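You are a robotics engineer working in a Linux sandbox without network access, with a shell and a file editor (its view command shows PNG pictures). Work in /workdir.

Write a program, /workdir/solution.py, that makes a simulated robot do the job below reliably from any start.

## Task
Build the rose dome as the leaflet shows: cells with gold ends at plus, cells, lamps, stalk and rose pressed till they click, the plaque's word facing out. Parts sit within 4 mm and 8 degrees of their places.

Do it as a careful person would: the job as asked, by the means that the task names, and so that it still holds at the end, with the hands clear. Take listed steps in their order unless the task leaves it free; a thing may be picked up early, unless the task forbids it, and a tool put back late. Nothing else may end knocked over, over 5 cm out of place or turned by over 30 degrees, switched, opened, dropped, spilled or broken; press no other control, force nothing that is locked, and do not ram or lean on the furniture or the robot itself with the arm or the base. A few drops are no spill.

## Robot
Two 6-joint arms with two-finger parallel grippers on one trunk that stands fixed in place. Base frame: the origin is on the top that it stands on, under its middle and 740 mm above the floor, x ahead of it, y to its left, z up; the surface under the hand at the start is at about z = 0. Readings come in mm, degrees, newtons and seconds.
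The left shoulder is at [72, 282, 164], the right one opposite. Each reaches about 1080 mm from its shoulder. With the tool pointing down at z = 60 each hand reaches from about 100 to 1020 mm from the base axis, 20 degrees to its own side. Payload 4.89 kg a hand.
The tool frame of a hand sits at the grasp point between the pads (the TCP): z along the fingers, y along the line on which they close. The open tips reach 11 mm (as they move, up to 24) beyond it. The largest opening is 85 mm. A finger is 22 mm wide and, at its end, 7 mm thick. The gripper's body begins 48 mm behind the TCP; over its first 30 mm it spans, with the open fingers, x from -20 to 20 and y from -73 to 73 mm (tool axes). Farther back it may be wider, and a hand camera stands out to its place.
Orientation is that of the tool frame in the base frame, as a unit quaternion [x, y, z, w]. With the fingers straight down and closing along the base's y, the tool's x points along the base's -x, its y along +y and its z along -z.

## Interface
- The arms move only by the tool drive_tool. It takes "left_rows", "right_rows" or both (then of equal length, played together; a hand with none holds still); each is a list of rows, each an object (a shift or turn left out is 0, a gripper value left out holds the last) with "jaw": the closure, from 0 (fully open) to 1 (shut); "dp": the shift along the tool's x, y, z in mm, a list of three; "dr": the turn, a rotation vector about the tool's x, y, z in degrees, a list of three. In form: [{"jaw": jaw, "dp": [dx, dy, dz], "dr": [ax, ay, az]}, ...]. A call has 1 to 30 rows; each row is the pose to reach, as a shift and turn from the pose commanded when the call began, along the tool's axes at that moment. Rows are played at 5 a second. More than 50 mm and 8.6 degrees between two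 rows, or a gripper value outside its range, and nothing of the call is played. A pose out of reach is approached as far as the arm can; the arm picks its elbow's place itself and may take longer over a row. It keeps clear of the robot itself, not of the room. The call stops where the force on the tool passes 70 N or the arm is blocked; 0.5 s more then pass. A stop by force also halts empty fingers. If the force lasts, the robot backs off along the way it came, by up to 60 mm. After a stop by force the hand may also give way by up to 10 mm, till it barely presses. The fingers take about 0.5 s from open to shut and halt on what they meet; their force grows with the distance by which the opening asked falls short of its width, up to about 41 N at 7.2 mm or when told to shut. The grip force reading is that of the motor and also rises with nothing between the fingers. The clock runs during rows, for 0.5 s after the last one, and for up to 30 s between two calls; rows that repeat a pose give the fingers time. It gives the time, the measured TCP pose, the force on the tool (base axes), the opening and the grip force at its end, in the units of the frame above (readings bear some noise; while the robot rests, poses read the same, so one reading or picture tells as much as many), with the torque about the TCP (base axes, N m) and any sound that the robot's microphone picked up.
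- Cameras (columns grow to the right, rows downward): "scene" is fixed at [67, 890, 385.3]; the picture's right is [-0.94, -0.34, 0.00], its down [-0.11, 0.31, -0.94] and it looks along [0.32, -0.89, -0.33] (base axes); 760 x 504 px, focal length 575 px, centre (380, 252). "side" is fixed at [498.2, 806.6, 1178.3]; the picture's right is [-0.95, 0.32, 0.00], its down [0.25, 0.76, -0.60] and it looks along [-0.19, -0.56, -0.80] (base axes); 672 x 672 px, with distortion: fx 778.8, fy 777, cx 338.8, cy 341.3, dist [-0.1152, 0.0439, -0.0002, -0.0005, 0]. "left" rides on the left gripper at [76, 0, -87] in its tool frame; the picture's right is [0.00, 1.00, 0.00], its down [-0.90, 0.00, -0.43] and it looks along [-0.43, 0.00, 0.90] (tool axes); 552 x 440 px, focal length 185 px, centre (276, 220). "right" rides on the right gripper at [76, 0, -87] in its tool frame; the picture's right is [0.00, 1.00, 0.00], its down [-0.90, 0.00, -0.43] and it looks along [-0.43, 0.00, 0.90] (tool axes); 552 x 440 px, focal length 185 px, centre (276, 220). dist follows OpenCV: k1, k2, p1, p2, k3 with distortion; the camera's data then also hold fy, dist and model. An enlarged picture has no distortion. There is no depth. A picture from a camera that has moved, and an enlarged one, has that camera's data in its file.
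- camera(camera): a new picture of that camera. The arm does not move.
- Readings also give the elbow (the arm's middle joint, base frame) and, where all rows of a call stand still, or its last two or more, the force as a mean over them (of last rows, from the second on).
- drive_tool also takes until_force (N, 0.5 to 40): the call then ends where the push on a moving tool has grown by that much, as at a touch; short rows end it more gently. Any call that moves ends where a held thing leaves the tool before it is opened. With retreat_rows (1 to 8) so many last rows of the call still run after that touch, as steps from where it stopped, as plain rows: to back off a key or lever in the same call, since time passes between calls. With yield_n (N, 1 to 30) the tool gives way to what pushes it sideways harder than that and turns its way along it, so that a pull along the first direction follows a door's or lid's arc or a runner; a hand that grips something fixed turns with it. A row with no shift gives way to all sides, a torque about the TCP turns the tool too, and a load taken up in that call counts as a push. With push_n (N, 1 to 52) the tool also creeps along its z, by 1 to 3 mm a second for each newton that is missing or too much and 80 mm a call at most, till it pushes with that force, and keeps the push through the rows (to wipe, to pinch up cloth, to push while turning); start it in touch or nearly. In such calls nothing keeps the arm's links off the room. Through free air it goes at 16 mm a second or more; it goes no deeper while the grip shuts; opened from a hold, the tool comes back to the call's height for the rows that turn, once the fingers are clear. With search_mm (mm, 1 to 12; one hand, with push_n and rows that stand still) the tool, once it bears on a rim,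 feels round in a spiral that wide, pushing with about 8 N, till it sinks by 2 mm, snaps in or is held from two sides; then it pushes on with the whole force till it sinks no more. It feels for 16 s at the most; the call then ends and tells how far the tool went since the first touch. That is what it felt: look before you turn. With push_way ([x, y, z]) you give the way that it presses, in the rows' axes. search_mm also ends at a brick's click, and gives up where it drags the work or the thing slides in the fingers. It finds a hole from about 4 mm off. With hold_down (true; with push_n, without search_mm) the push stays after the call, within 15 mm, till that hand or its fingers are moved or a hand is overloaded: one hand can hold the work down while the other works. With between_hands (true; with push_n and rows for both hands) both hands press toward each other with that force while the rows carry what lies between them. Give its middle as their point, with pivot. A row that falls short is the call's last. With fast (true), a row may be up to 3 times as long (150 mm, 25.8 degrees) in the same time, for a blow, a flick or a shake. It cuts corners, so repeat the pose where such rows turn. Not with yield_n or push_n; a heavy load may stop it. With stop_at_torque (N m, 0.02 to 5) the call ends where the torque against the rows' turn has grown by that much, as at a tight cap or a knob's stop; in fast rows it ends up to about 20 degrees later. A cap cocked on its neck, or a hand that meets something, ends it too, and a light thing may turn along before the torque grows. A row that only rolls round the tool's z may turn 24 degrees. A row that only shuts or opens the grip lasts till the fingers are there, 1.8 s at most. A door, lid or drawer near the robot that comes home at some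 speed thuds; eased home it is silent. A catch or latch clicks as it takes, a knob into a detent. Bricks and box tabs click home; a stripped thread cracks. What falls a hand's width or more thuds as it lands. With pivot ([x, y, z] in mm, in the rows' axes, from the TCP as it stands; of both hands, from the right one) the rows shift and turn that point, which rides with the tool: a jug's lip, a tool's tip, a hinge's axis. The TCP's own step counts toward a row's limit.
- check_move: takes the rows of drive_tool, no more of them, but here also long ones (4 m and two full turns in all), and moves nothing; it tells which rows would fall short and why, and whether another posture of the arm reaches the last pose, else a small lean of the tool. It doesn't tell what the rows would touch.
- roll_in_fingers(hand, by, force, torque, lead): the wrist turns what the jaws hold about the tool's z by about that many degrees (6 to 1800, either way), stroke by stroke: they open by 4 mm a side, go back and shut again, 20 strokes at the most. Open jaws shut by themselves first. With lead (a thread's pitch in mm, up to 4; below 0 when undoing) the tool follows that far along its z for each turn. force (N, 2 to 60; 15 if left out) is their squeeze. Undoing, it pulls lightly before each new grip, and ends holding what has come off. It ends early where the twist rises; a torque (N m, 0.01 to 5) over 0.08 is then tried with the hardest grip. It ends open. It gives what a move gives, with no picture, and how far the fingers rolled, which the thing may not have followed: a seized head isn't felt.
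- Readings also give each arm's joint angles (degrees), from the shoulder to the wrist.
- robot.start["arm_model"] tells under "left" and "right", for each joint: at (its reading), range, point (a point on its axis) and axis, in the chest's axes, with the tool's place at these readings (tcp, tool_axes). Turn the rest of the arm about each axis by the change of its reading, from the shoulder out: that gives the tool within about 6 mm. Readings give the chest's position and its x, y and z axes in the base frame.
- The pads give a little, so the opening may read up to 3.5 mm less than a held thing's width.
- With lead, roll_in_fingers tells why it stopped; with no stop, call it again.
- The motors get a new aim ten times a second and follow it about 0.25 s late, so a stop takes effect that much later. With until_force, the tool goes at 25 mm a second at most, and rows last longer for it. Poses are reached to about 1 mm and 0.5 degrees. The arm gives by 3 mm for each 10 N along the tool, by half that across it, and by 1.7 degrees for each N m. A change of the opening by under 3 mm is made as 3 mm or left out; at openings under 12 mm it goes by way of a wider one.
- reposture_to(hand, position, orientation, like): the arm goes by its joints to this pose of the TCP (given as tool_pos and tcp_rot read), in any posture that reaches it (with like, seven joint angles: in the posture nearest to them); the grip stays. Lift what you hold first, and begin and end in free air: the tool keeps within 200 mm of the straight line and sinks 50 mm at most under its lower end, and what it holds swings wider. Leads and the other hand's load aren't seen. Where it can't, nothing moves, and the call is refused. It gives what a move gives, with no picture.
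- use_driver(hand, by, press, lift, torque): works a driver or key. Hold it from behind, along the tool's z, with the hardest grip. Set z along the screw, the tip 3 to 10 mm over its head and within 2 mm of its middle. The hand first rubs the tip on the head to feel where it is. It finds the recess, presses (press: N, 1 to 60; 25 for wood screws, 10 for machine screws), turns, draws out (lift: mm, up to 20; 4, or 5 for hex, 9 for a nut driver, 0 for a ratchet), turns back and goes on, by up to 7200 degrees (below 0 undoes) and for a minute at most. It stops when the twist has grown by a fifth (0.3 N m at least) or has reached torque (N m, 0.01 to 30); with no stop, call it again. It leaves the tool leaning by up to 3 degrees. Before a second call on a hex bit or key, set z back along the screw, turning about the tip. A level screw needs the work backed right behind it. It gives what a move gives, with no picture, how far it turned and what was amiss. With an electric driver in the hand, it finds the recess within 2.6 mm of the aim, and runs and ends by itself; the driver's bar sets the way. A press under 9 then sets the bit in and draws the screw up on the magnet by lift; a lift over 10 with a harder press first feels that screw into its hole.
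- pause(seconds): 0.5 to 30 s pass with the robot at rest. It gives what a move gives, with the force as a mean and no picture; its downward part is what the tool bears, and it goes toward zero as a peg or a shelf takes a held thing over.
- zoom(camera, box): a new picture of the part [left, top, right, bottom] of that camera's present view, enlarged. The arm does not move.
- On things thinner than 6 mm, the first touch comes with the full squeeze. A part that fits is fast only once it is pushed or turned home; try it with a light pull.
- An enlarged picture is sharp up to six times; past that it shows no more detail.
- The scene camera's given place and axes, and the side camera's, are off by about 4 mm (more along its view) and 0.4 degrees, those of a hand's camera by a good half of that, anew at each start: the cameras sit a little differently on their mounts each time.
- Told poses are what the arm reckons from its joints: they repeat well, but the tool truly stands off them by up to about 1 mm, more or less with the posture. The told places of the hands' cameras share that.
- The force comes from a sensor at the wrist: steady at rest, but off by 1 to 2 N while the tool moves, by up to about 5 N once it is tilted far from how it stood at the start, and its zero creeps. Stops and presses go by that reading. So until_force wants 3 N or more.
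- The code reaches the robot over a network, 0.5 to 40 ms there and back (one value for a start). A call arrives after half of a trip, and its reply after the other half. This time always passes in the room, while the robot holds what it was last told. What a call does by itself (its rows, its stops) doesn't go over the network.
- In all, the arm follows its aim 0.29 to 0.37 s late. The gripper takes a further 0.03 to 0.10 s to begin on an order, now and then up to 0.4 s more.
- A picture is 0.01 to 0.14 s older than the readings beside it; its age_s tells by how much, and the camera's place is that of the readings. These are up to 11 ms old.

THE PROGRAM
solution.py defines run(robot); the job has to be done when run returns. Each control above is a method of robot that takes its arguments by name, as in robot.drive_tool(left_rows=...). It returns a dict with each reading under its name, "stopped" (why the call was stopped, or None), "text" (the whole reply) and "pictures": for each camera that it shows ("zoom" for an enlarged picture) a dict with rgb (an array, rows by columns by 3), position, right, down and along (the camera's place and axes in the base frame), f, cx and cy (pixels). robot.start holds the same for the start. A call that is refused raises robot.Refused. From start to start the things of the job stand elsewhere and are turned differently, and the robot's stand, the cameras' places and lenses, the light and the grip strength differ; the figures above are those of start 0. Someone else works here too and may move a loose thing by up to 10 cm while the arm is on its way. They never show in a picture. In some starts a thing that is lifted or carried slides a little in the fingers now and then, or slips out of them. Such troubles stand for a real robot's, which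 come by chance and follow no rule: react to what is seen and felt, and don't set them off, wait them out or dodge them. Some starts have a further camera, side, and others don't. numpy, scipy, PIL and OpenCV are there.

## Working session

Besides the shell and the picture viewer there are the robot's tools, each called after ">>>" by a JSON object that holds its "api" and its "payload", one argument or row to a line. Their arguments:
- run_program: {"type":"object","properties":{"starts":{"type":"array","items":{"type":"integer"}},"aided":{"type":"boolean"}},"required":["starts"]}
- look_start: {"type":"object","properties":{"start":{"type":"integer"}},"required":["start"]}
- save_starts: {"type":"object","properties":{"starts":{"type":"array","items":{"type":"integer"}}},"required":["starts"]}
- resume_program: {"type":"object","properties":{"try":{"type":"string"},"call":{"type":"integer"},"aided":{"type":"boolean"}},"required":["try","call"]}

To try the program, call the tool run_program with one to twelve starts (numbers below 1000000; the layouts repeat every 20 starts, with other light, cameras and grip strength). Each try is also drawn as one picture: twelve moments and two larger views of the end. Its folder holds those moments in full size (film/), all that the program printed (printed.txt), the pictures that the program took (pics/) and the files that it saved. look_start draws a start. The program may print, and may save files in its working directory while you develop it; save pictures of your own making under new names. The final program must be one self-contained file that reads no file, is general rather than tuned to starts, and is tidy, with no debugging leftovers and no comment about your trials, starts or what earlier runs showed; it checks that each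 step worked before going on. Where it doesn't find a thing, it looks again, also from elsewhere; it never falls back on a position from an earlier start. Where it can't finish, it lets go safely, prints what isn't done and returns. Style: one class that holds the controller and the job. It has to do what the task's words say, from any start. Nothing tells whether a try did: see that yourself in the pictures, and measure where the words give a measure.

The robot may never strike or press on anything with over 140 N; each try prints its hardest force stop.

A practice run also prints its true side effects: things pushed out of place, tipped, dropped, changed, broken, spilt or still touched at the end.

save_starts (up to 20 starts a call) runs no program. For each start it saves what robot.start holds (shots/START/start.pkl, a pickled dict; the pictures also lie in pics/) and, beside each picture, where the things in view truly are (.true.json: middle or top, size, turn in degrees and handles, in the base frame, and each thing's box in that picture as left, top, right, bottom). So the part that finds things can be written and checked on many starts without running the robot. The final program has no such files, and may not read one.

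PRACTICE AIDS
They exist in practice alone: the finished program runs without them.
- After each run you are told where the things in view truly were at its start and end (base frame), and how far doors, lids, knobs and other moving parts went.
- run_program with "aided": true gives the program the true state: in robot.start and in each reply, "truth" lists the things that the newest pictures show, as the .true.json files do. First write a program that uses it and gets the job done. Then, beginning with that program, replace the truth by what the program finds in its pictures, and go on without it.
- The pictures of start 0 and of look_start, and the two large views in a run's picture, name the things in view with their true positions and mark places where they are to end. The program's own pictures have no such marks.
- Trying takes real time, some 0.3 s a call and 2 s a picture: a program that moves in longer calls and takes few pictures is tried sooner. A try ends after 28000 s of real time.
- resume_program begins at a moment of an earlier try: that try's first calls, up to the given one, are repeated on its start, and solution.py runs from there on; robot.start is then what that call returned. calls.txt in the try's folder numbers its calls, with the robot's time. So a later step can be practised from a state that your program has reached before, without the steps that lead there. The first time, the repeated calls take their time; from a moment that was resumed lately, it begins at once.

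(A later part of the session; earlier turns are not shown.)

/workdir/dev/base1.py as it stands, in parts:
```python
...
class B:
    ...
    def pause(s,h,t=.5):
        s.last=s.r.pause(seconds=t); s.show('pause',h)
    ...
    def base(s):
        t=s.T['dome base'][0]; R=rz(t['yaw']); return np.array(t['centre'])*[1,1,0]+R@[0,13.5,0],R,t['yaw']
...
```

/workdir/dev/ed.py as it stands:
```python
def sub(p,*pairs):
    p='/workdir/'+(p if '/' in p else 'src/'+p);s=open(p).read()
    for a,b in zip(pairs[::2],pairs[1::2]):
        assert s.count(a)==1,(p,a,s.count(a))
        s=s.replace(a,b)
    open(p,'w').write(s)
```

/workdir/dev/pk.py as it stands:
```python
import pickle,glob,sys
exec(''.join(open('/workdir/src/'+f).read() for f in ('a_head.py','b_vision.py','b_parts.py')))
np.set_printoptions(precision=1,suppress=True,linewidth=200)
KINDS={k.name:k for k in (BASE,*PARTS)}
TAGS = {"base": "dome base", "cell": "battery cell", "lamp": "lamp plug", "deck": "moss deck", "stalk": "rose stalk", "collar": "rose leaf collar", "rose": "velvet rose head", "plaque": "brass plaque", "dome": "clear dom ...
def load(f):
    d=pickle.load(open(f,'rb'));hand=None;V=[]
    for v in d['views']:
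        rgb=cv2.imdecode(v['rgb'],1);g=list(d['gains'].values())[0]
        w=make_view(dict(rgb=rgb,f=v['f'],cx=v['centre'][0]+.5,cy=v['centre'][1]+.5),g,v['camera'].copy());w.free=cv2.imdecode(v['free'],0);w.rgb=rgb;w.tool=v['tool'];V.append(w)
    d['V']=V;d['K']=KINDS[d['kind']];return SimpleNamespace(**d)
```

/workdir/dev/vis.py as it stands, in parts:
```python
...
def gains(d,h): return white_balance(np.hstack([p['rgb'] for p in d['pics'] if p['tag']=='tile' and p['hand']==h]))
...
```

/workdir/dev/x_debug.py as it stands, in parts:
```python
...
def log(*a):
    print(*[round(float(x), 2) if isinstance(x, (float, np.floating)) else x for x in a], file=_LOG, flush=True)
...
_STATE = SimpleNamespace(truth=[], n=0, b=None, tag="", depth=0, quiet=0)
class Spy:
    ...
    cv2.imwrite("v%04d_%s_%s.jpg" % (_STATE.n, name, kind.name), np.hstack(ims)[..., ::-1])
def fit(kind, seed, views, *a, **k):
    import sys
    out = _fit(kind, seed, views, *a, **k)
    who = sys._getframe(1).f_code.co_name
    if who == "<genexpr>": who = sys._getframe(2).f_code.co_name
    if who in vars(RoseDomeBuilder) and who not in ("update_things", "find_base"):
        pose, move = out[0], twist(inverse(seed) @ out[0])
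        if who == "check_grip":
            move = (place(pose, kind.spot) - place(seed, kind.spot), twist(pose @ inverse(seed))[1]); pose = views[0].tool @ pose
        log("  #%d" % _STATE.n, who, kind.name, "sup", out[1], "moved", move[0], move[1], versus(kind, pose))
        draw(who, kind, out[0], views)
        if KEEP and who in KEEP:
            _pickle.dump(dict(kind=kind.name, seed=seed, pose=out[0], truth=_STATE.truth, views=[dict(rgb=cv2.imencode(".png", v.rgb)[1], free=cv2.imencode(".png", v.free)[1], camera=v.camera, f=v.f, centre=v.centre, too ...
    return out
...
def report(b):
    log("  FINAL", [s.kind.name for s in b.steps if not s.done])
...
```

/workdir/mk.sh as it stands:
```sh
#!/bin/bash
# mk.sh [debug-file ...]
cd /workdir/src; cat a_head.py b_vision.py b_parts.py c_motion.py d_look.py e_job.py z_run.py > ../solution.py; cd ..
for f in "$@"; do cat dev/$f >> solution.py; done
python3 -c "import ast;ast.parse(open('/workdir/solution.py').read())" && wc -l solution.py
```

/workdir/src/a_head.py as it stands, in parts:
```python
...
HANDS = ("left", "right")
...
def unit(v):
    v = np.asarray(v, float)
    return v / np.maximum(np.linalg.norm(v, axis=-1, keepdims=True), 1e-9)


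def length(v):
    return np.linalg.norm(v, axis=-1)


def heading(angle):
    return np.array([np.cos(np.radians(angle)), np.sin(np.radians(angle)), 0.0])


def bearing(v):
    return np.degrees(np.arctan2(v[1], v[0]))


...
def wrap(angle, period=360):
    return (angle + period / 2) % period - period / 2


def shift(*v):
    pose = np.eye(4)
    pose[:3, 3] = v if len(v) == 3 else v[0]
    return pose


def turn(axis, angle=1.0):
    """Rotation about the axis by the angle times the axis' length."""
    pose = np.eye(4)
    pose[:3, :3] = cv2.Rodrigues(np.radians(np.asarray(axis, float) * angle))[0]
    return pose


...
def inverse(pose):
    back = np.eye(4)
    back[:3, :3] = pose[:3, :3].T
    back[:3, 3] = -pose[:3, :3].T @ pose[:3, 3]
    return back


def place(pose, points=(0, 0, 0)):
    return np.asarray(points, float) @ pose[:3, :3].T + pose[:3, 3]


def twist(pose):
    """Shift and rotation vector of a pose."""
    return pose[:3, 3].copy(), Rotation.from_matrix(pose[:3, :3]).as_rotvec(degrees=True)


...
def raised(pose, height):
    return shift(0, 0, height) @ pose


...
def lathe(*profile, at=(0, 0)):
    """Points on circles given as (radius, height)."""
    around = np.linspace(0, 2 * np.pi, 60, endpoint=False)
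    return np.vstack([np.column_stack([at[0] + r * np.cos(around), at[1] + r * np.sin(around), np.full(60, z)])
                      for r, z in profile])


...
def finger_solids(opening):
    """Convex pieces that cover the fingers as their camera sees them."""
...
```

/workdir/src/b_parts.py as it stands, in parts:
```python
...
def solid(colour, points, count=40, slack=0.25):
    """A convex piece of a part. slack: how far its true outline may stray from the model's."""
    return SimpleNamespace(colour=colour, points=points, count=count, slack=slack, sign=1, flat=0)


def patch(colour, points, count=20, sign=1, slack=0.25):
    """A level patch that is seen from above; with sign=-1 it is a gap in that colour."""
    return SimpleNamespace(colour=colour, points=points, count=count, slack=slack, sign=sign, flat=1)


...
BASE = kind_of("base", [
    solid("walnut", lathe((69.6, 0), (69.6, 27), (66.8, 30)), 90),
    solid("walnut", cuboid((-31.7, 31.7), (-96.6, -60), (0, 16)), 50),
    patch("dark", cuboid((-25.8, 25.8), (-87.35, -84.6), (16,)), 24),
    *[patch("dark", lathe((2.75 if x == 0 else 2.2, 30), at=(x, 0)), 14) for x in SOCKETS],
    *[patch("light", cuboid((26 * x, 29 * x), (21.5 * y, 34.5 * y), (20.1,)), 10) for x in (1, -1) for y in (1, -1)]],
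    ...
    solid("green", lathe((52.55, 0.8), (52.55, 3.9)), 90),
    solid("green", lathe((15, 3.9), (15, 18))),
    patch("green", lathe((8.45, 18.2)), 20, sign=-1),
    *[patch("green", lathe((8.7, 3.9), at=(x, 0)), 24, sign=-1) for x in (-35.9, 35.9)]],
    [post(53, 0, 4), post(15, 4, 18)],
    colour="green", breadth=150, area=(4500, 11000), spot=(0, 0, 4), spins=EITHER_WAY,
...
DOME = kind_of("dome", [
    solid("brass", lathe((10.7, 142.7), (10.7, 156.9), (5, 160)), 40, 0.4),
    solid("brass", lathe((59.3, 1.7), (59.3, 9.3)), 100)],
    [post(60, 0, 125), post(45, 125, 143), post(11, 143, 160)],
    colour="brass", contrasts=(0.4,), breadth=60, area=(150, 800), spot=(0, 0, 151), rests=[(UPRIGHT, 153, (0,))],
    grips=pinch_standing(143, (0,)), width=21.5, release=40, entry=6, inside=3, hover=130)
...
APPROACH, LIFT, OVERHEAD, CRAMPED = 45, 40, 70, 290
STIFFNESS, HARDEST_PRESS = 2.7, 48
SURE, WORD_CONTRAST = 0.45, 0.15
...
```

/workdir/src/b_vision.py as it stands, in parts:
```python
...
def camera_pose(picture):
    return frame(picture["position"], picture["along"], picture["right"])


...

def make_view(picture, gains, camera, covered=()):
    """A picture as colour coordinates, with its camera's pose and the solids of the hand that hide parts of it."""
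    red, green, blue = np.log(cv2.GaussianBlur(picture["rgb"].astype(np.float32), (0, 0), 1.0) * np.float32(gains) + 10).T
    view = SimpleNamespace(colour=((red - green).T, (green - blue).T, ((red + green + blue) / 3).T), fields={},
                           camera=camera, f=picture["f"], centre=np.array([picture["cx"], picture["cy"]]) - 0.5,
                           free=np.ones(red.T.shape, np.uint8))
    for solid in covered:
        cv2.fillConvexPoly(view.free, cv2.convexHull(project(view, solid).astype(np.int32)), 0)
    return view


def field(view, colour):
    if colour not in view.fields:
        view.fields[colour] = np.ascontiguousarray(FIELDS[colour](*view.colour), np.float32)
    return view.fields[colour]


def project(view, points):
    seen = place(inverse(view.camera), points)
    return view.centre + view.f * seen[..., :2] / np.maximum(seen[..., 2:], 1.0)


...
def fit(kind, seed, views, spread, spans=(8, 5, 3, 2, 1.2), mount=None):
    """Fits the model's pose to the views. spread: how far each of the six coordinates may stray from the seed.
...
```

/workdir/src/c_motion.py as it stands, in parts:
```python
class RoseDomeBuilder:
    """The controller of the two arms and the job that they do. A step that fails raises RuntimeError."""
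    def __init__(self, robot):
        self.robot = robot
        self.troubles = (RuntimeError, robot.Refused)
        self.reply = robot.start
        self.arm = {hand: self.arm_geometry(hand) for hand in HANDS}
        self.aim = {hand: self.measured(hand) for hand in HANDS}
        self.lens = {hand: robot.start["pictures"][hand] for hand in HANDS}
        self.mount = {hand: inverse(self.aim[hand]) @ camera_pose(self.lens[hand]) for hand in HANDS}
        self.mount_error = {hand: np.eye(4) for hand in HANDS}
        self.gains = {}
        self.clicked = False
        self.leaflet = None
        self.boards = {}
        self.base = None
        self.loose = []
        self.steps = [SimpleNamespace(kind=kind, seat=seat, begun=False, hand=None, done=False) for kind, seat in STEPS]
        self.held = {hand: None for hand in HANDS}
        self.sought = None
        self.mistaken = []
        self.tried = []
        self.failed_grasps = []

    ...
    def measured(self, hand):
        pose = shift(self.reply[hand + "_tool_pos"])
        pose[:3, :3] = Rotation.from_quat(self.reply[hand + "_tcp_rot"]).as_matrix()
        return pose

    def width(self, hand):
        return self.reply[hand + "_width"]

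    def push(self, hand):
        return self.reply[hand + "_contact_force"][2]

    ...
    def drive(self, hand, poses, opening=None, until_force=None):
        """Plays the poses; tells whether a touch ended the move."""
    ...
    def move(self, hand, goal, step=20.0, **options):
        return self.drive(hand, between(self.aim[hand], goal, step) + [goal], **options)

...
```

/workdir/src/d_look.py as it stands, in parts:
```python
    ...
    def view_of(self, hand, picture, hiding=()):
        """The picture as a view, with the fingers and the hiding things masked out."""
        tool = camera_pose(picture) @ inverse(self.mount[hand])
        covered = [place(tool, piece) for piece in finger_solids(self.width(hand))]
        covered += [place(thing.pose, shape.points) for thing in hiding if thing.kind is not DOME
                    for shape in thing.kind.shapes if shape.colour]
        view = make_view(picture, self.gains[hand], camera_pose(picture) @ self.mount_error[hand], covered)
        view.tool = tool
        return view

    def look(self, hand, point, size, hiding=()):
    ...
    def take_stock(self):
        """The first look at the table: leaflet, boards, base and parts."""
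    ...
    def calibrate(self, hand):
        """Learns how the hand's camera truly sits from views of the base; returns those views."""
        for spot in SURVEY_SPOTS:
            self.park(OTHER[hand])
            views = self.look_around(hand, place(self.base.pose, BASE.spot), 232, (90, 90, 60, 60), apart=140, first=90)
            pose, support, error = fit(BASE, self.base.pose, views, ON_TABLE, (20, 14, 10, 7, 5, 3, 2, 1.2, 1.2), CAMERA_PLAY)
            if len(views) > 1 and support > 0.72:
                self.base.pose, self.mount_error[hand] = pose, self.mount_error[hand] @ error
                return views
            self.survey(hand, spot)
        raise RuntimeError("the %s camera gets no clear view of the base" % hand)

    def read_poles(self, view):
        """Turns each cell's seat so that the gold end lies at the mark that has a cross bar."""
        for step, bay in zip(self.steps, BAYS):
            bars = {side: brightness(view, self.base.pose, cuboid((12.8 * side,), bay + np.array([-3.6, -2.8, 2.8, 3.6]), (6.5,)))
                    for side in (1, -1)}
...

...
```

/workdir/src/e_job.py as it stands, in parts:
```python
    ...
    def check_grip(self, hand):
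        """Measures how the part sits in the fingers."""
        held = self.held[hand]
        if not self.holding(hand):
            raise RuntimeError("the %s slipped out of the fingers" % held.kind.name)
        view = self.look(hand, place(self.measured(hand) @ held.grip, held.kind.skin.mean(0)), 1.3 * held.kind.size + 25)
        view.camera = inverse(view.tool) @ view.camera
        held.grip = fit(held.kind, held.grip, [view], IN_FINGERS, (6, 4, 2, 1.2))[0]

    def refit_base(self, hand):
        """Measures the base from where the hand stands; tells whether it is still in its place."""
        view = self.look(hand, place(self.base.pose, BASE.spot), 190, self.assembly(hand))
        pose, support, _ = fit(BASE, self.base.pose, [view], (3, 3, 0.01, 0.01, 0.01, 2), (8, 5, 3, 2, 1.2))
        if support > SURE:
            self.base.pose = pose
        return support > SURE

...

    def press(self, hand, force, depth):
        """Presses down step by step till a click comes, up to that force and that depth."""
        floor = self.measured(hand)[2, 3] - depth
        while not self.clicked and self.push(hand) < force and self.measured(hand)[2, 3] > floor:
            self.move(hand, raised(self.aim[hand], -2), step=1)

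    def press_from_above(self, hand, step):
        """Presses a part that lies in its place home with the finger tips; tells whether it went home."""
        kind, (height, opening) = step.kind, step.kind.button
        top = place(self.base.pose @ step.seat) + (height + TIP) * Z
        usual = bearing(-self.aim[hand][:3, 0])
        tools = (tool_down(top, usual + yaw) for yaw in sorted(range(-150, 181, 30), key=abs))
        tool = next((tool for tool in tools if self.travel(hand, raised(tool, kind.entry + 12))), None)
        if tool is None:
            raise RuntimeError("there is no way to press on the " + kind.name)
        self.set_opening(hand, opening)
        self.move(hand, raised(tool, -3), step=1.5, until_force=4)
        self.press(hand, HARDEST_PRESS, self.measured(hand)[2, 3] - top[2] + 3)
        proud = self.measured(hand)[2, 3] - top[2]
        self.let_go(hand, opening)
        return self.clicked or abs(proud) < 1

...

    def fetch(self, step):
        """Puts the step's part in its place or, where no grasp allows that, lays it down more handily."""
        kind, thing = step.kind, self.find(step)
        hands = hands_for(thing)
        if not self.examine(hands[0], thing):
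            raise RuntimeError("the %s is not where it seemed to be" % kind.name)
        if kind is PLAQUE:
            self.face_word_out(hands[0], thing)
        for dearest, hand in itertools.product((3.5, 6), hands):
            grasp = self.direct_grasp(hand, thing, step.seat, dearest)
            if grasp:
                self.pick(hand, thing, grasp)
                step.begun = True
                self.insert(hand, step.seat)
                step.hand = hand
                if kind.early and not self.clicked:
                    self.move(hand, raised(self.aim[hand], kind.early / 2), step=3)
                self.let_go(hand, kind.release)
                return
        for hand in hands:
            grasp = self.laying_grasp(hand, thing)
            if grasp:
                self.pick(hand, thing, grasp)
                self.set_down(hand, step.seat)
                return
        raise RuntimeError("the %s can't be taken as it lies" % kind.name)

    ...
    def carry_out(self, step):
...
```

View /tmp/a.png

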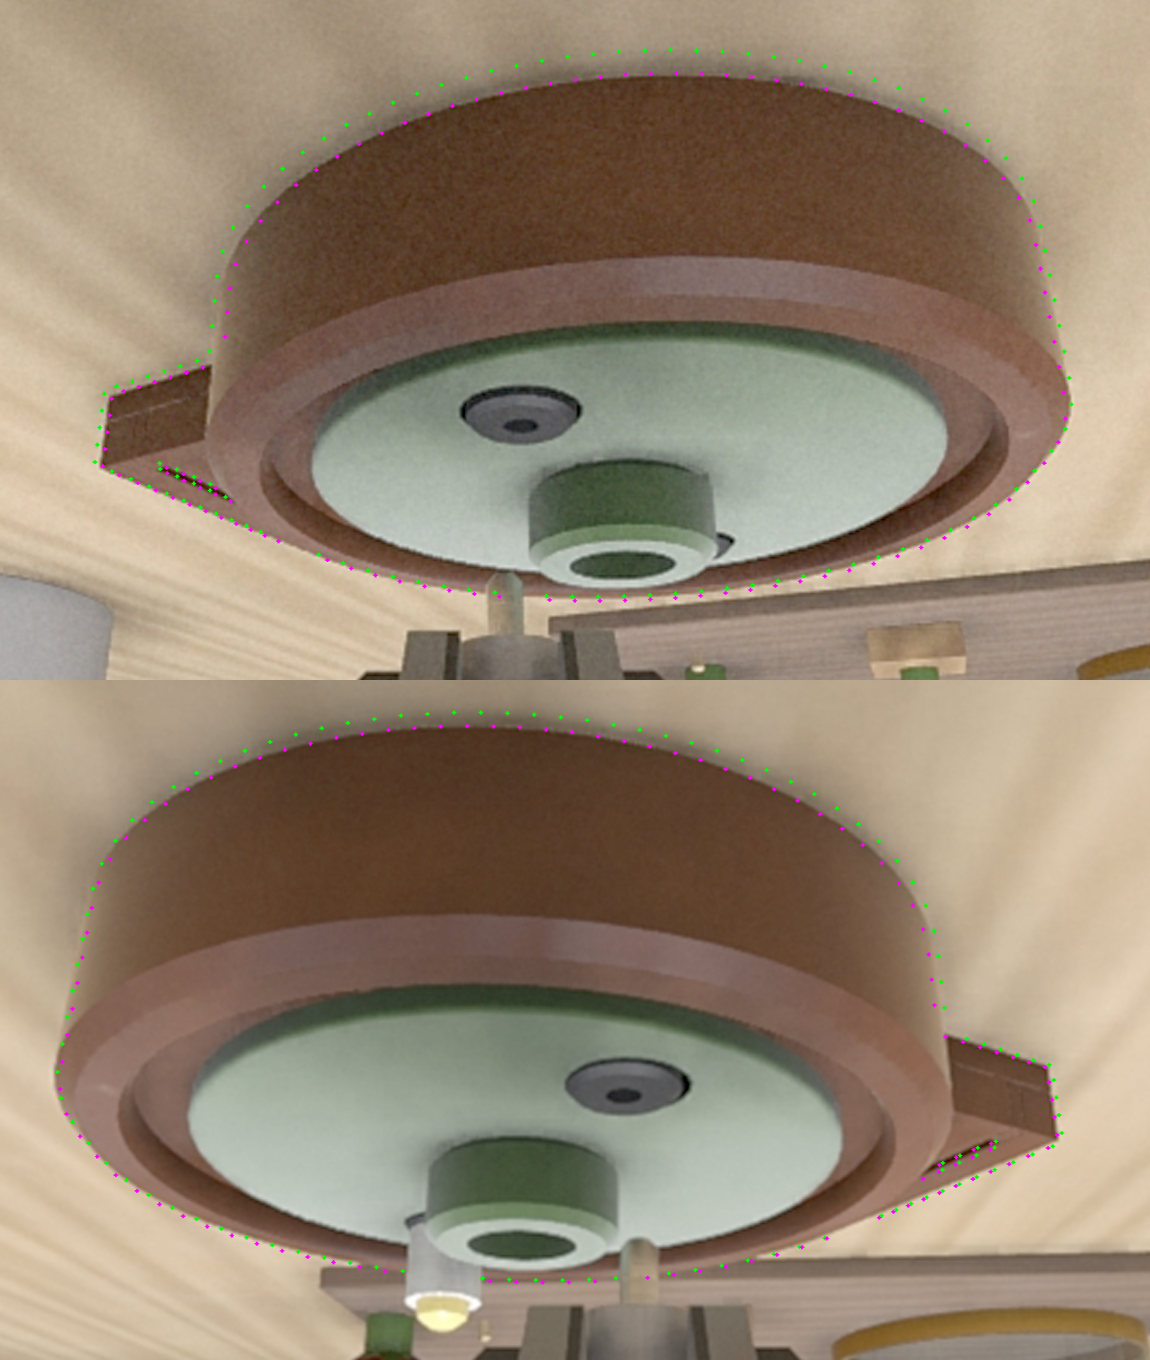

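```bash
cd /workdir && cat > /tmp/t.py <<'E'
exec(open('/workdir/dev/pk.py').read())
D=[]
for f in sorted(glob.glob('runs/03[25]*/k*refit_base*')):
    d=load(f);T=[t for t in d.truth if t['name']=='dome base']
    if not T or T[0]['centre'][2]>16: continue
    v=d.V[0];way=unit(place(d.pose,(0,0,20))-place(v.camera));el=np.degrees(np.arcsin(-way[2]))
    if el>45 and len(D)%3: D.append(None);continue
    for c in('walnut','dark','light'): field(v,c)
    v.colour=None;v.rgb=None
    D.append((d.pose,v,T[0],el,unit(way*(1,1,0))))
D=[d for d in D if d]
np.set_printoptions(precision=2)
for prof in [((69.6,0),(69.6,27),(66.8,30)),((66.8,0),(69.6,3),(69.6,27),(66.8,30)),((67.6,0),(69.6,2),(69.6,27),(66.8,30)),((66.8,0.3),(69.6,3.3),(69.6,26.7),(66.8,29.7)),((65.6,0),(69.6,4),(69.6,27),(66.8,30))]:
  BASE.shapes[0].points=lathe(*prof);print(prof)
  rows=[]
  for pose,v,T,el,h in D:
    out=[el]
    for z in (0.01,1.5):
        p,s,_=fit(BASE,pose,[v],(3,3,z,.01,.01,2),(8,5,3,2,1.2));e=place(p,(0,-13.5,15))-T['centre']
        out+=[e@h,e@np.cross(Z,h),e[2],wrap(bearing(p[:3,0])-T['yaw']),s]
    rows.append(out)
  R=np.array(rows);R=R[R[:,5]>.5]
  for lo,hi in((0,30),(30,45),(45,91)):
    S=R[(R[:,0]>=lo)&(R[:,0]<hi)];print('  ',len(S),S.mean(0),'sd',S.std(0)[[1,4,6,8,9]])
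E
python3 /tmp/t.py
```

```text
((69.6, 0), (69.6, 27), (66.8, 30))
   44 [20.18  2.84  0.47 -0.    0.36  0.66  3.35  0.46 -0.46  0.45  0.7 ] sd [0.58 0.93 0.55 0.3  0.98]
   29 [37.75  0.81  0.29 -0.   -0.23  0.78  1.21  0.31 -0.53 -0.2   0.8 ] sd [1.06 0.38 1.12 0.25 0.32]
   40 [64.25 -0.04  0.14 -0.   -0.03  0.86 -0.03  0.14  0.04 -0.03  0.87] sd [0.75 0.24 0.76 0.28 0.25]
((66.8, 0), (69.6, 3), (69.6, 27), (66.8, 30))
   44 [20.18  0.41  0.6  -0.   -0.55  0.65  0.82  0.46 -0.38 -0.34  0.68] sd [0.59 0.61 0.59 0.21 0.5 ]
   29 [37.75 -0.33  0.37 -0.   -0.14  0.81 -0.2   0.36 -0.19 -0.13  0.82] sd [0.83 0.5  0.8  0.18 0.51]
   40 [64.25 -0.12  0.14 -0.   -0.01  0.86 -0.16  0.14  0.11 -0.01  0.87] sd [0.72 0.24 0.67 0.24 0.24]
((67.6, 0), (69.6, 2), (69.6, 27), (66.8, 30))
   44 [20.18  1.09  0.57 -0.   -0.3   0.65  1.47  0.47 -0.36 -0.16  0.68] sd [0.58 0.39 0.54 0.21 0.38]
   29 [37.75  0.07  0.34 -0.   -0.15  0.81  0.27  0.35 -0.3  -0.14  0.83] sd [0.87 0.34 0.86 0.17 0.36]
   40 [64.25 -0.09  0.15 -0.   -0.01  0.87 -0.12  0.14  0.09 -0.03  0.87] sd [0.72 0.24 0.68 0.24 0.2 ]
((66.8, 0.3), (69.6, 3.3), (69.6, 26.7), (66.8, 29.7))
   44 [20.18  0.1   0.47 -0.   -0.57  0.66  0.29  0.39 -0.16 -0.43  0.67] sd [0.58 0.66 0.56 0.22 0.59]
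   29 [37.75 -0.4   0.36 -0.   -0.14  0.79 -0.43  0.36  0.04 -0.13  0.79] sd [0.82 0.52 0.77 0.2  0.52]
   40 [64.25 -0.09  0.15  0.   -0.02  0.86 -0.18  0.15  0.24 -0.03  0.87] sd [0.74 0.23 0.66 0.26 0.21]
((65.6, 0), (69.6, 4), (69.6, 27), (66.8, 30))
   44 [20.18 -0.59  0.48 -0.   -0.81  0.64 -0.23  0.43 -0.33 -0.6   0.66] sd [0.6  0.95 0.59 0.21 0.82]
   29 [37.75 -0.7   0.38 -0.   -0.14  0.78 -0.66  0.37 -0.08 -0.13  0.78] sd [0.81 0.68 0.76 0.22 0.69]
   40 [64.25 -0.13  0.15 -0.   -0.01  0.86 -0.19  0.14  0.13 -0.    0.87] sd [0.73 0.23 0.67 0.26 0.24]
```

```bash
cd /workdir && cat > /tmp/e.py <<'E'
exec(open('/workdir/dev/ed.py').read())
sub('b_parts.py',
 'lathe((69.6, 0), (69.6, 27), (66.8, 30))','lathe((66.7, 0), (69.6, 3), (69.6, 27), (66.7, 30))',
 '''    solid("green", lathe((15, 3.9), (15, 18))),
    patch("green", lathe((8.45, 18.2)), 20, sign=-1),
    *[patch("green", lathe((8.7, 3.9), at=(x, 0)), 24, sign=-1) for x in (-35.9, 35.9)]],
''','''    *[patch("green", lathe((8.7, 3.9), at=(x, 0)), 24, sign=-1) for x in (-35.9, 35.9)],
    solid("green", lathe((15, 3.9), (15, 18))),
    patch("green", lathe((8.45, 18.2)), 20, sign=-1)],
''',
 'lathe((2.75 if x == 0 else 2.2, 30), at=(x, 0)), 14)','lathe((2.75 if x == 0 else 2.2, 30), at=(x, 0)), 20)',
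 'STIFFNESS, HARDEST_PRESS = 2.7, 48','STIFFNESS, JAMMED, HARDEST_PRESS = 2.7, 12, 52')
sub('b_vision.py',
 '''def make_view(picture, gains, camera, covered=()):
    """A picture as colour coordinates, with its camera's pose and the solids of the hand that hide parts of it."""''',
 '''def make_view(picture, gains, camera, masks=()):
    """A picture as colour coordinates, with its camera's pose. masks: (points, is a gap) of what hides parts of it."""''',
 '''    for solid in covered:
        cv2.fillConvexPoly(view.free, cv2.convexHull(project(view, solid).astype(np.int32)), 0)''',
 '''    for points, gap in masks:
        cv2.fillConvexPoly(view.free, cv2.convexHull(project(view, points).astype(np.int32)), int(gap))''')
sub('c_motion.py',
 '''        self.mount_error = {hand: np.eye(4) for hand in HANDS}
''','')
sub('d_look.py',
 '''        tool = camera_pose(picture) @ inverse(self.mount[hand])
        covered = [place(tool, piece) for piece in finger_solids(self.width(hand))]
        covered += [place(thing.pose, shape.points) for thing in hiding if thing.kind is not DOME
                    for shape in thing.kind.shapes if shape.colour]
        view = make_view(picture, self.gains[hand], camera_pose(picture) @ self.mount_error[hand], covered)
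        view.tool = tool
        return view
''','''        tool = self.measured(hand)
        masks = [(place(thing.pose, shape.points), shape.sign < 0) for thing in hiding if thing.kind is not DOME
                 for shape in thing.kind.shapes if shape.colour]
        masks += [(place(tool, piece), False) for piece in finger_solids(self.width(hand))]
        return make_view(picture, self.gains[hand], tool @ self.mount[hand], masks)
''',
 'self.base.pose, self.mount_error[hand] = pose, self.mount_error[hand] @ error','self.base.pose, self.mount[hand] = pose, self.mount[hand] @ error')
sub('e_job.py',
 'view.camera = inverse(view.tool) @ view.camera','view.camera = self.mount[hand]',
 '''        pose, support, _ = fit(BASE, self.base.pose, [view], (3, 3, 0.01, 0.01, 0.01, 2), (8, 5, 3, 2, 1.2))''',
 '''        pose, support, _ = fit(BASE, raised(self.base.pose, -self.base.pose[2, 3]), [view], (3, 3, 0.7, 0.01, 0.01, 2))''',
 '''    def press(self, hand, force, depth):
        """Presses down step by step till a click comes, up to that force and that depth."""
        floor = self.measured(hand)[2, 3] - depth
        while not self.clicked and self.push(hand) < force and self.measured(hand)[2, 3] > floor:
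            self.move(hand, raised(self.aim[hand], -2), step=1)
''','''    def press(self, hand, force, depth, circle=0):
        """Presses down step by step till a click comes, up to that force and depth; circling frees a part that jams."""
        floor = self.measured(hand)[2, 3] - depth
        while not self.clicked and self.push(hand) < force and self.measured(hand)[2, 3] > floor:
            goal = raised(self.aim[hand], -2)
            ways = range(0, 360, 45) if circle and self.push(hand) > JAMMED else ()
            self.drive(hand, [raised(goal, 1), *[shift(circle * heading(way)) @ goal for way in ways], goal, goal])
''',
 'self.press(hand, HARDEST_PRESS, self.measured(hand)[2, 3] - top[2] + 3)','self.press(hand, HARDEST_PRESS, self.measured(hand)[2, 3] - top[2] + 3, circle=2)',
 '''    def fetch(self, step):
''','''    def lies_in_seat(self, thing, seat):
        kind, offset = thing.kind, place(thing.pose) - place(self.base.pose @ seat)
        turned = min(length(twist(inverse(self.base.pose @ seat @ turn(Z, spin)) @ thing.pose)[1]) for spin in kind.spins)
        return length(offset[:2]) < 3 and -3 < offset[2] < kind.inside and turned < (18 if kind.button else 5)

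    def fetch(self, step):
''',
 '''        for dearest, hand in itertools.product((3.5, 6), hands):
''','''        if self.lies_in_seat(thing, step.seat):
            self.loose = [other for other in self.loose if other is not thing]
            step.hand, self.clicked = hands[0], False
            return
        for dearest, hand in itertools.product((3.5, 6), hands):
''')
sub('dev/x_debug.py',
 '''def fit(kind, seed, views, *a, **k):''','''_view_of = RoseDomeBuilder.view_of
def _v(self, hand, *a, **k):
    v = _view_of(self, hand, *a, **k); v.tool = self.measured(hand); return v
RoseDomeBuilder.view_of = _v
def fit(kind, seed, views, *a, **k):''')
E
python3 /tmp/e.py && cat > dev/x_resume.py <<'E'
def run(robot):
    _STATE.t0 = _time.time()
    spy = Spy(robot)
    if "arm_model" not in robot.start or not robot.start.get("pictures", {}).get("left"):
        r = dict(robot.pause(seconds=0.5))
        r["pictures"] = {h: robot.camera(camera=h)["pictures"][h] for h in HANDS}
        r["arm_model"] = _pickle.load(open("/workdir/shots/24/start.pkl", "rb"))["arm_model"]
        spy.start = r
    b = _STATE.b = RoseDomeBuilder(spy)
    try:
        for h in HANDS:
            if b.aim[h][2, 3] < 200: b.move(h, raised(b.aim[h], 60))
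        real = b.find_base
        def fb(view):
            real(view)
            for s in b.steps[:DONE]:
                if b.base: s.hand, s.done = "left", True
        b.find_base = fb
        b.take_stock(); b.calibrate("right"); v = b.calibrate("left")[0]
        if DONE < 2: b.read_poles(v)
        for step in b.steps[DONE:UNTIL]:
            step.begun = BEGUN and step is b.steps[DONE]
            b.carry_out(step)
    except BaseException:
        log(_tb.format_exc()); print(_tb.format_exc()[-300:])
    report(b)
    log("END #%d t%.0f r%.0f cpu%.0f" % (_STATE.n, b.reply["time"], _time.time() - _STATE.t0, _time.process_time()))
E
./mk.sh x_debug.py x_resume.py; echo "DONE,UNTIL,BEGUN=0,1,True" >> solution.py
```

```text
1549 solution.py
```

>>> {"api": "resume_program", "payload": {
  "try": "035_start51",
  "call": 101,
  "aided": true
}}

```text
start 51: the program crashed; ended at 148 s after 3 calls; force stops 0; side effects: dome cell1 is still touched; picture: runs/039_start51/film.png
truly, at the start (base frame, mm): dome base middle [402.0, 35.0, 15.0], turned 92.0 degrees; moss deck middle [438.0, 277.0, 17.0], turned 120.0 degrees; rose leaf collar middle [329.0, -366.0, 10.0], turned 136.0 degrees; brass plaque middle [233.0, -282.0, 22.0], turned -86.0 degrees; clear dome middle [415.0, -173.0, 88.0], turned 150.0 degrees; battery cell middle [246.0, 403.0, 15.0], turned -89.0 degrees; battery cell middle [247.0, 313.0, 15.0], turned -89.0 degrees; lamp plug middle [343.0, 473.0, 15.0], turned 34.0 degrees; lamp plug middle [491.0, 411.0, 15.0], turned 24.0 degrees; rose stalk middle [305.0, -162.0, 48.0], turned -86.0 degrees; velvet rose head middle [199.0, -188.0, 35.0], turned 138.0 degrees; rose dome leaflet middle [628.0, 47.0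, 133.0], turned -91.0 degrees; rose dome trimmings board middle [335.0, -235.0, 11.0], turned -86.0 degrees; rose dome parts board middle [355.0, 360.0, 10.0], turned -89.0 degrees
truly, at the end (base frame, mm): dome base middle [402.0, 35.0, 15.0], turned 92.0 degrees; moss deck middle [438.0, 277.0, 17.0], turned 120.0 degrees; rose leaf collar middle [329.0, -366.0, 10.0], turned 136.0 degrees; brass plaque middle [233.0, -282.0, 22.0], turned -86.0 degrees; clear dome middle [415.0, -173.0, 88.0], turned 150.0 degrees; battery cell middle [246.0, 403.0, 15.0], turned -89.0 degrees; battery cell middle [359.0, 35.0, 71.0], turned 92.0 degrees; lamp plug middle [343.0, 473.0, 15.0], turned 34.0 degrees; lamp plug middle [491.0, 411.0, 15.0], turned 24.0 degrees; rose stalk middle [305.0, -162.0, 48.0], turned -86.0 degrees; velvet rose head middle [199.0, -188.0, 35.0], turned 138.0 degrees; rose dome leaflet middle [628.0, 47.0, 133.0], turned -91.0 degrees; rose dome trimmings board middle [335.0, -235.0, 11.0], turned -86.0 degrees; rose dome parts board middle [355.0, 360.0, 10.0], turned -89.0 degrees
Traceback (most recent call last):
  File "solution.py", line 1529, in run
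    r["arm_model"] = _pickle.load(open("/workdir/shots/24/start.pkl", "rb"))["arm_model"]
                                  ~~~~^^^^^^^^^^^^^^^^^^^^^^^^^^^^^^^^^^^^^
FileNotFoundError: [Errno 2] No such file or directory: '/workdir/shots/24/start.pkl'
```

```bash
cd /workdir && python3 - <<'E'
import pickle,glob
f=sorted(glob.glob('shots/*/start.pkl'));print(f[:3])
m=[pickle.load(open(x,'rb'))['arm_model'] for x in f[:2]]
print(str(m[0])[:300]);print(str(m[1])[:300])
s=open('dev/x_resume.py').read().replace('_pickle.load(open("/workdir/shots/24/start.pkl", "rb"))["arm_model"]','_ARM')
open('dev/x_resume.py','w').write('_ARM = %r\n'%m[0]+s)
E
./mk.sh x_debug.py
```

```text
['shots/0/start.pkl', 'shots/1/start.pkl', 'shots/10/start.pkl']
{'left': {'at': [-4.84, 14.6, 0.0, 82.68, 97.26, 89.99, -4.87], 'range': [[-170.0, 170.0], [-95.0, 112.0], [0.0, 0.0], [2.0, 164.0], [-66.0, 273.0], [-170.0, 170.0], [-175.0, 175.0]], 'point': [[60.0, 420.0, 0.0], [71.7, 282.5, 0.0], [71.7, 282.5, 0.0], [167.4, 422.1, 411.3], [554.8, 454.9, 361.6], 
{'left': {'at': [6.29, 8.19, 0.0, 86.67, 94.87, 89.98, 6.33], 'range': [[-170.0, 170.0], [-95.0, 112.0], [0.0, 0.0], [2.0, 164.0], [-66.0, 273.0], [-170.0, 170.0], [-175.0, 175.0]], 'point': [[60.0, 420.0, 0.0], [44.9, 282.8, 0.0], [44.9, 282.8, 0.0], [119.4, 406.4, 420.7], [507.6, 363.6, 387.5], [4
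1522 solution.py
```

>>> {"api": "run_program", "payload": {
  "starts": [47,44,51,52,53,55],
  "aided": true
}}

```text
start 47: the program ran to its end; ended at 777 s after 580 calls; force stops 0; side effects: none; picture: runs/040_start47/film.png
truly, at the start (base frame, mm): dome base middle [306.0, 0.0, 15.0], turned 58.0 degrees; moss deck middle [489.0, 360.0, 17.0], turned 158.0 degrees; rose leaf collar middle [310.0, -314.0, 17.0], turned -112.0 degrees; brass plaque middle [249.0, -309.0, 22.0], turned -90.0 degrees; clear dome middle [440.0, -249.0, 88.0], turned -109.0 degrees; battery cell middle [251.0, 335.0, 15.0], turned -90.0 degrees; battery cell middle [251.0, 245.0, 15.0], turned -90.0 degrees; lamp plug middle [312.0, 202.0, 15.0], turned -164.0 degrees; lamp plug middle [512.0, 213.0, 15.0], turned -105.0 degrees; rose stalk middle [329.0, -195.0, 48.0], turned -90.0 degrees; velvet rose head middle [217.0, -189.0, 35.0], turned 111.0 degrees; rose dome trimmings board middle [354.0, -270.0, 11.0], turned -90.0 degrees; rose dome leaflet middle [635.0, 5.0, 133.0], turned -90.0 degrees; rose dome parts board middle [360.0, 290.0, 10.0], turned -90.0 degrees
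truly, at the end (base frame, mm): dome base middle [306.0, 2.0, 15.0], turned 57.0 degrees; moss deck middle [294.0, 9.0, 33.0], turned 58.0 degrees; rose leaf collar middle [295.0, 9.0, 63.0], turned -122.0 degrees; brass plaque middle [366.0, -37.0, 20.0], turned 58.0 degrees; clear dome middle [294.0, 8.0, 104.0], turned -66.0 degrees; battery cell middle [318.0, -6.0, 13.0], turned 58.0 degrees; battery cell middle [271.0, 24.0, 14.0], turned 58.0 degrees; lamp plug middle [275.0, -21.0, 35.0], turned 110.0 degrees; lamp plug middle [314.0, 39.0, 36.0], turned 148.0 degrees; rose stalk middle [294.0, 9.0, 58.0], turned -62.0 degrees; velvet rose head middle [294.0, 9.0, 113.0], turned 123.0 degrees
The rose dome is built.

start 44: the program ran to its end; ended at 817 s after 613 calls; force stops 0; side effects: none; picture: runs/040_start44/film.png
truly, at the start (base frame, mm): dome base middle [255.0, 84.0, 15.0], turned -84.0 degrees; moss deck middle [401.0, 447.0, 17.0], turned 27.0 degrees; rose leaf collar middle [291.0, -349.0, 15.0], turned 113.0 degrees; brass plaque middle [221.0, -262.0, 22.0], turned -92.0 degrees; clear dome middle [423.0, -248.0, 88.0], turned 176.0 degrees; battery cell middle [251.0, 385.0, 15.0], turned -90.0 degrees; battery cell middle [251.0, 295.0, 15.0], turned -90.0 degrees; lamp plug middle [282.0, 400.0, 15.0], turned -117.0 degrees; lamp plug middle [512.0, 279.0, 15.0], turned -121.0 degrees; rose stalk middle [305.0, -149.0, 48.0], turned -92.0 degrees; velvet rose head middle [221.0, -182.0, 35.0], turned -40.0 degrees; rose dome leaflet middle [630.0, 33.0, 133.0], turned -90.0 degrees; rose dome parts board middle [360.0, 340.0, 10.0], turned -90.0 degrees; rose dome trimmings board middle [327.0,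 -225.0, 11.0], turned -92.0 degrees
truly, at the end (base frame, mm): dome base middle [257.0, 83.0, 15.0], turned -84.0 degrees; moss deck middle [270.0, 85.0, 33.0], turned -84.0 degrees; rose leaf collar middle [270.0, 85.0, 63.0], turned 98.0 degrees; brass plaque middle [185.0, 74.0, 20.0], turned -84.0 degrees; clear dome middle [271.0, 85.0, 104.0], turned -132.0 degrees; battery cell middle [242.0, 82.0, 13.0], turned -84.0 degrees; battery cell middle [298.0, 88.0, 13.0], turned -84.0 degrees; lamp plug middle [266.0, 121.0, 35.0], turned -18.0 degrees; lamp plug middle [274.0, 49.0, 35.0], turned -82.0 degrees; rose stalk middle [270.0, 85.0, 57.0], turned -75.0 degrees; velvet rose head middle [270.0, 85.0, 111.0], turned -19.0 degrees
The rose dome is built.

start 51: the program ran to its end; ended at 705 s after 535 calls; force stops 0; side effects: none; picture: runs/040_start51/film.png
truly, at the start (base frame, mm): dome base middle [402.0, 35.0, 15.0], turned 92.0 degrees; moss deck middle [438.0, 277.0, 17.0], turned 120.0 degrees; rose leaf collar middle [329.0, -366.0, 10.0], turned 136.0 degrees; brass plaque middle [233.0, -282.0, 22.0], turned -86.0 degrees; clear dome middle [415.0, -173.0, 88.0], turned 150.0 degrees; battery cell middle [246.0, 403.0, 15.0], turned -89.0 degrees; battery cell middle [247.0, 313.0, 15.0], turned -89.0 degrees; lamp plug middle [343.0, 473.0, 15.0], turned 34.0 degrees; lamp plug middle [491.0, 411.0, 15.0], turned 24.0 degrees; rose stalk middle [305.0, -162.0, 48.0], turned -86.0 degrees; velvet rose head middle [199.0, -188.0, 35.0], turned 138.0 degrees; rose dome leaflet middle [628.0, 47.0, 133.0], turned -91.0 degrees; rose dome trimmings board middle [335.0, -235.0, 11.0], turned -86.0 degrees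; rose dome parts board middle [355.0, 360.0, 10.0], turned -89.0 degrees
truly, at the end (base frame, mm): dome base middle [402.0, 35.0, 15.0], turned 92.0 degrees; moss deck middle [388.0, 34.0, 33.0], turned 92.0 degrees; rose leaf collar middle [388.0, 34.0, 63.0], turned -88.0 degrees; brass plaque middle [473.0, 37.0, 20.0], turned 92.0 degrees; clear dome middle [389.0, 34.0, 104.0], turned -179.0 degrees; battery cell middle [416.0, 35.0, 14.0], turned 92.0 degrees; battery cell middle [360.0, 33.0, 13.0], turned 91.0 degrees; lamp plug middle [387.0, 70.0, 35.0], turned 61.0 degrees; lamp plug middle [389.0, -2.0, 35.0], turned 1.0 degrees; rose stalk middle [388.0, 34.0, 58.0], turned -68.0 degrees; velvet rose head middle [388.0, 34.0, 112.0], turned 156.0 degrees
The rose dome is built.

start 52: the program ran to its end; ended at 1021 s after 745 calls; force stops 0; side effects: none; picture: runs/040_start52/film.png
truly, at the start (base frame, mm): dome base middle [303.0, 7.0, 15.0], turned 72.0 degrees; moss deck middle [382.0, 360.0, 17.0], turned 80.0 degrees; rose leaf collar middle [325.0, -388.0, 17.0], turned 56.0 degrees; brass plaque middle [252.0, -332.0, 22.0], turned -80.0 degrees; clear dome middle [433.0, -228.0, 88.0], turned -4.0 degrees; battery cell middle [204.0, 313.0, 15.0], turned -83.0 degrees; battery cell middle [215.0, 224.0, 15.0], turned -83.0 degrees; lamp plug middle [422.0, 160.0, 7.0], turned 102.0 degrees; lamp plug middle [381.0, 209.0, 15.0], turned 36.0 degrees; rose stalk middle [311.0, -205.0, 48.0], turned -80.0 degrees; velvet rose head middle [237.0, -196.0, 35.0], turned -74.0 degrees; rose dome leaflet middle [636.0, -10.0, 133.0], turned -91.0 degrees; rose dome trimmings board middle [348.0, -274.0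, 11.0], turned -80.0 degrees; rose dome parts board middle [317.0, 281.0, 10.0], turned -83.0 degrees
truly, at the end (base frame, mm): dome base middle [304.0, 6.0, 15.0], turned 72.0 degrees; moss deck middle [291.0, 11.0, 33.0], turned -107.0 degrees; rose leaf collar middle [292.0, 10.0, 63.0], turned 73.0 degrees; brass plaque middle [372.0, -15.0, 20.0], turned 72.0 degrees; clear dome middle [292.0, 10.0, 104.0], turned 23.0 degrees; battery cell middle [318.0, 2.0, 14.0], turned 72.0 degrees; battery cell middle [265.0, 19.0, 14.0], turned 71.0 degrees; lamp plug middle [302.0, 45.0, 35.0], turned -106.0 degrees; lamp plug middle [280.0, -24.0, 35.0], turned 88.0 degrees; rose stalk middle [291.0, 11.0, 57.0], turned -59.0 degrees; velvet rose head middle [291.0, 11.0, 111.0], turned -62.0 degrees
Trying again: the collar does not go into its place
The rose dome is built.

start 53: the program ran to its end; ended at 935 s after 719 calls; force stops 0; side effects: none; picture: runs/040_start53/film.png
truly, at the start (base frame, mm): dome base middle [280.0, 36.0, 15.0], turned 120.0 degrees; moss deck middle [456.0, 380.0, 17.0], turned 68.0 degrees; rose leaf collar middle [327.0, -395.0, 17.0], turned 127.0 degrees; brass plaque middle [262.0, -316.0, 22.0], turned -90.0 degrees; clear dome middle [443.0, -356.0, 88.0], turned 179.0 degrees; battery cell middle [251.0, 335.0, 15.0], turned -90.0 degrees; battery cell middle [251.0, 245.0, 15.0], turned -90.0 degrees; lamp plug middle [281.0, 282.0, 15.0], turned -166.0 degrees; lamp plug middle [427.0, 202.0, 15.0], turned 110.0 degrees; rose stalk middle [343.0, -201.0, 48.0], turned -90.0 degrees; velvet rose head middle [162.0, -191.0, 27.0], turned -141.0 degrees; rose dome leaflet middle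 [635.0, 3.0, 133.0], turned -91.0 degrees; rose dome trimmings board middle [368.0, -276.0, 11.0], turned -90.0 degrees; rose dome parts board middle [360.0, 290.0, 10.0], turned -90.0 degrees
truly, at the end (base frame, mm): dome base middle [282.0, 38.0, 15.0], turned 120.0 degrees; moss deck middle [271.0, 30.0, 33.0], turned -60.0 degrees; rose leaf collar middle [270.0, 30.0, 63.0], turned 119.0 degrees; brass plaque middle [345.0, 75.0, 20.0], turned 120.0 degrees; clear dome middle [272.0, 32.0, 104.0], turned -121.0 degrees; battery cell middle [295.0, 45.0, 14.0], turned 120.0 degrees; battery cell middle [246.0, 17.0, 14.0], turned 121.0 degrees; lamp plug middle [252.0, 62.0, 35.0], turned 61.0 degrees; lamp plug middle [288.0, 0.0, 35.0], turned 137.0 degrees; rose stalk middle [270.0, 31.0, 57.0], turned -61.0 degrees; velvet rose head middle [270.0, 31.0, 111.0], turned -126.0 degrees
Trying again: the plaque has not stayed in its place
The rose dome is built.

start 55: the program ran to its end; ended at 797 s after 610 calls; force stops 0; side effects: none; picture: runs/040_start55/film.png
truly, at the start (base frame, mm): dome base middle [385.0, 44.0, 15.0], turned -24.0 degrees; moss deck middle [489.0, 357.0, 16.0], turned 83.0 degrees; rose leaf collar middle [330.0, -286.0, 17.0], turned 19.0 degrees; clear dome middle [477.0, -237.0, 88.0], turned 171.0 degrees; battery cell middle [217.0, 374.0, 15.0], turned -86.0 degrees; battery cell middle [223.0, 285.0, 15.0], turned -86.0 degrees; lamp plug middle [443.0, 256.0, 15.0], turned 98.0 degrees; lamp plug middle [356.0, 207.0, 8.0], turned -5.0 degrees; rose stalk middle [335.0, -155.0, 48.0], turned -90.0 degrees; velvet rose head middle [230.0, -206.0, 35.0], turned 95.0 degrees;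 rose dome leaflet middle [635.0, 55.0, 133.0], turned -90.0 degrees; rose dome trimmings board middle [360.0, -230.0, 11.0], turned -90.0 degrees; rose dome parts board middle [329.0, 337.0, 10.0], turned -86.0 degrees
truly, at the end (base frame, mm): dome base middle [384.0, 44.0, 15.0], turned -24.0 degrees; moss deck middle [391.0, 56.0, 33.0], turned -24.0 degrees; rose leaf collar middle [390.0, 57.0, 63.0], turned -26.0 degrees; brass plaque middle [354.0, -22.0, 20.0], turned -24.0 degrees; clear dome middle [391.0, 57.0, 104.0], turned -153.0 degrees; battery cell middle [379.0, 31.0, 13.0], turned -24.0 degrees; battery cell middle [402.0, 82.0, 14.0], turned -25.0 degrees; lamp plug middle [423.0, 42.0, 36.0], turned 63.0 degrees; lamp plug middle [357.0, 71.0, 35.0], turned 149.0 degrees; rose stalk middle [390.0, 57.0, 57.0], turned -90.0 degrees; velvet rose head middle [390.0, 57.0, 112.0], turned 115.0 degrees
The rose dome is built.
```

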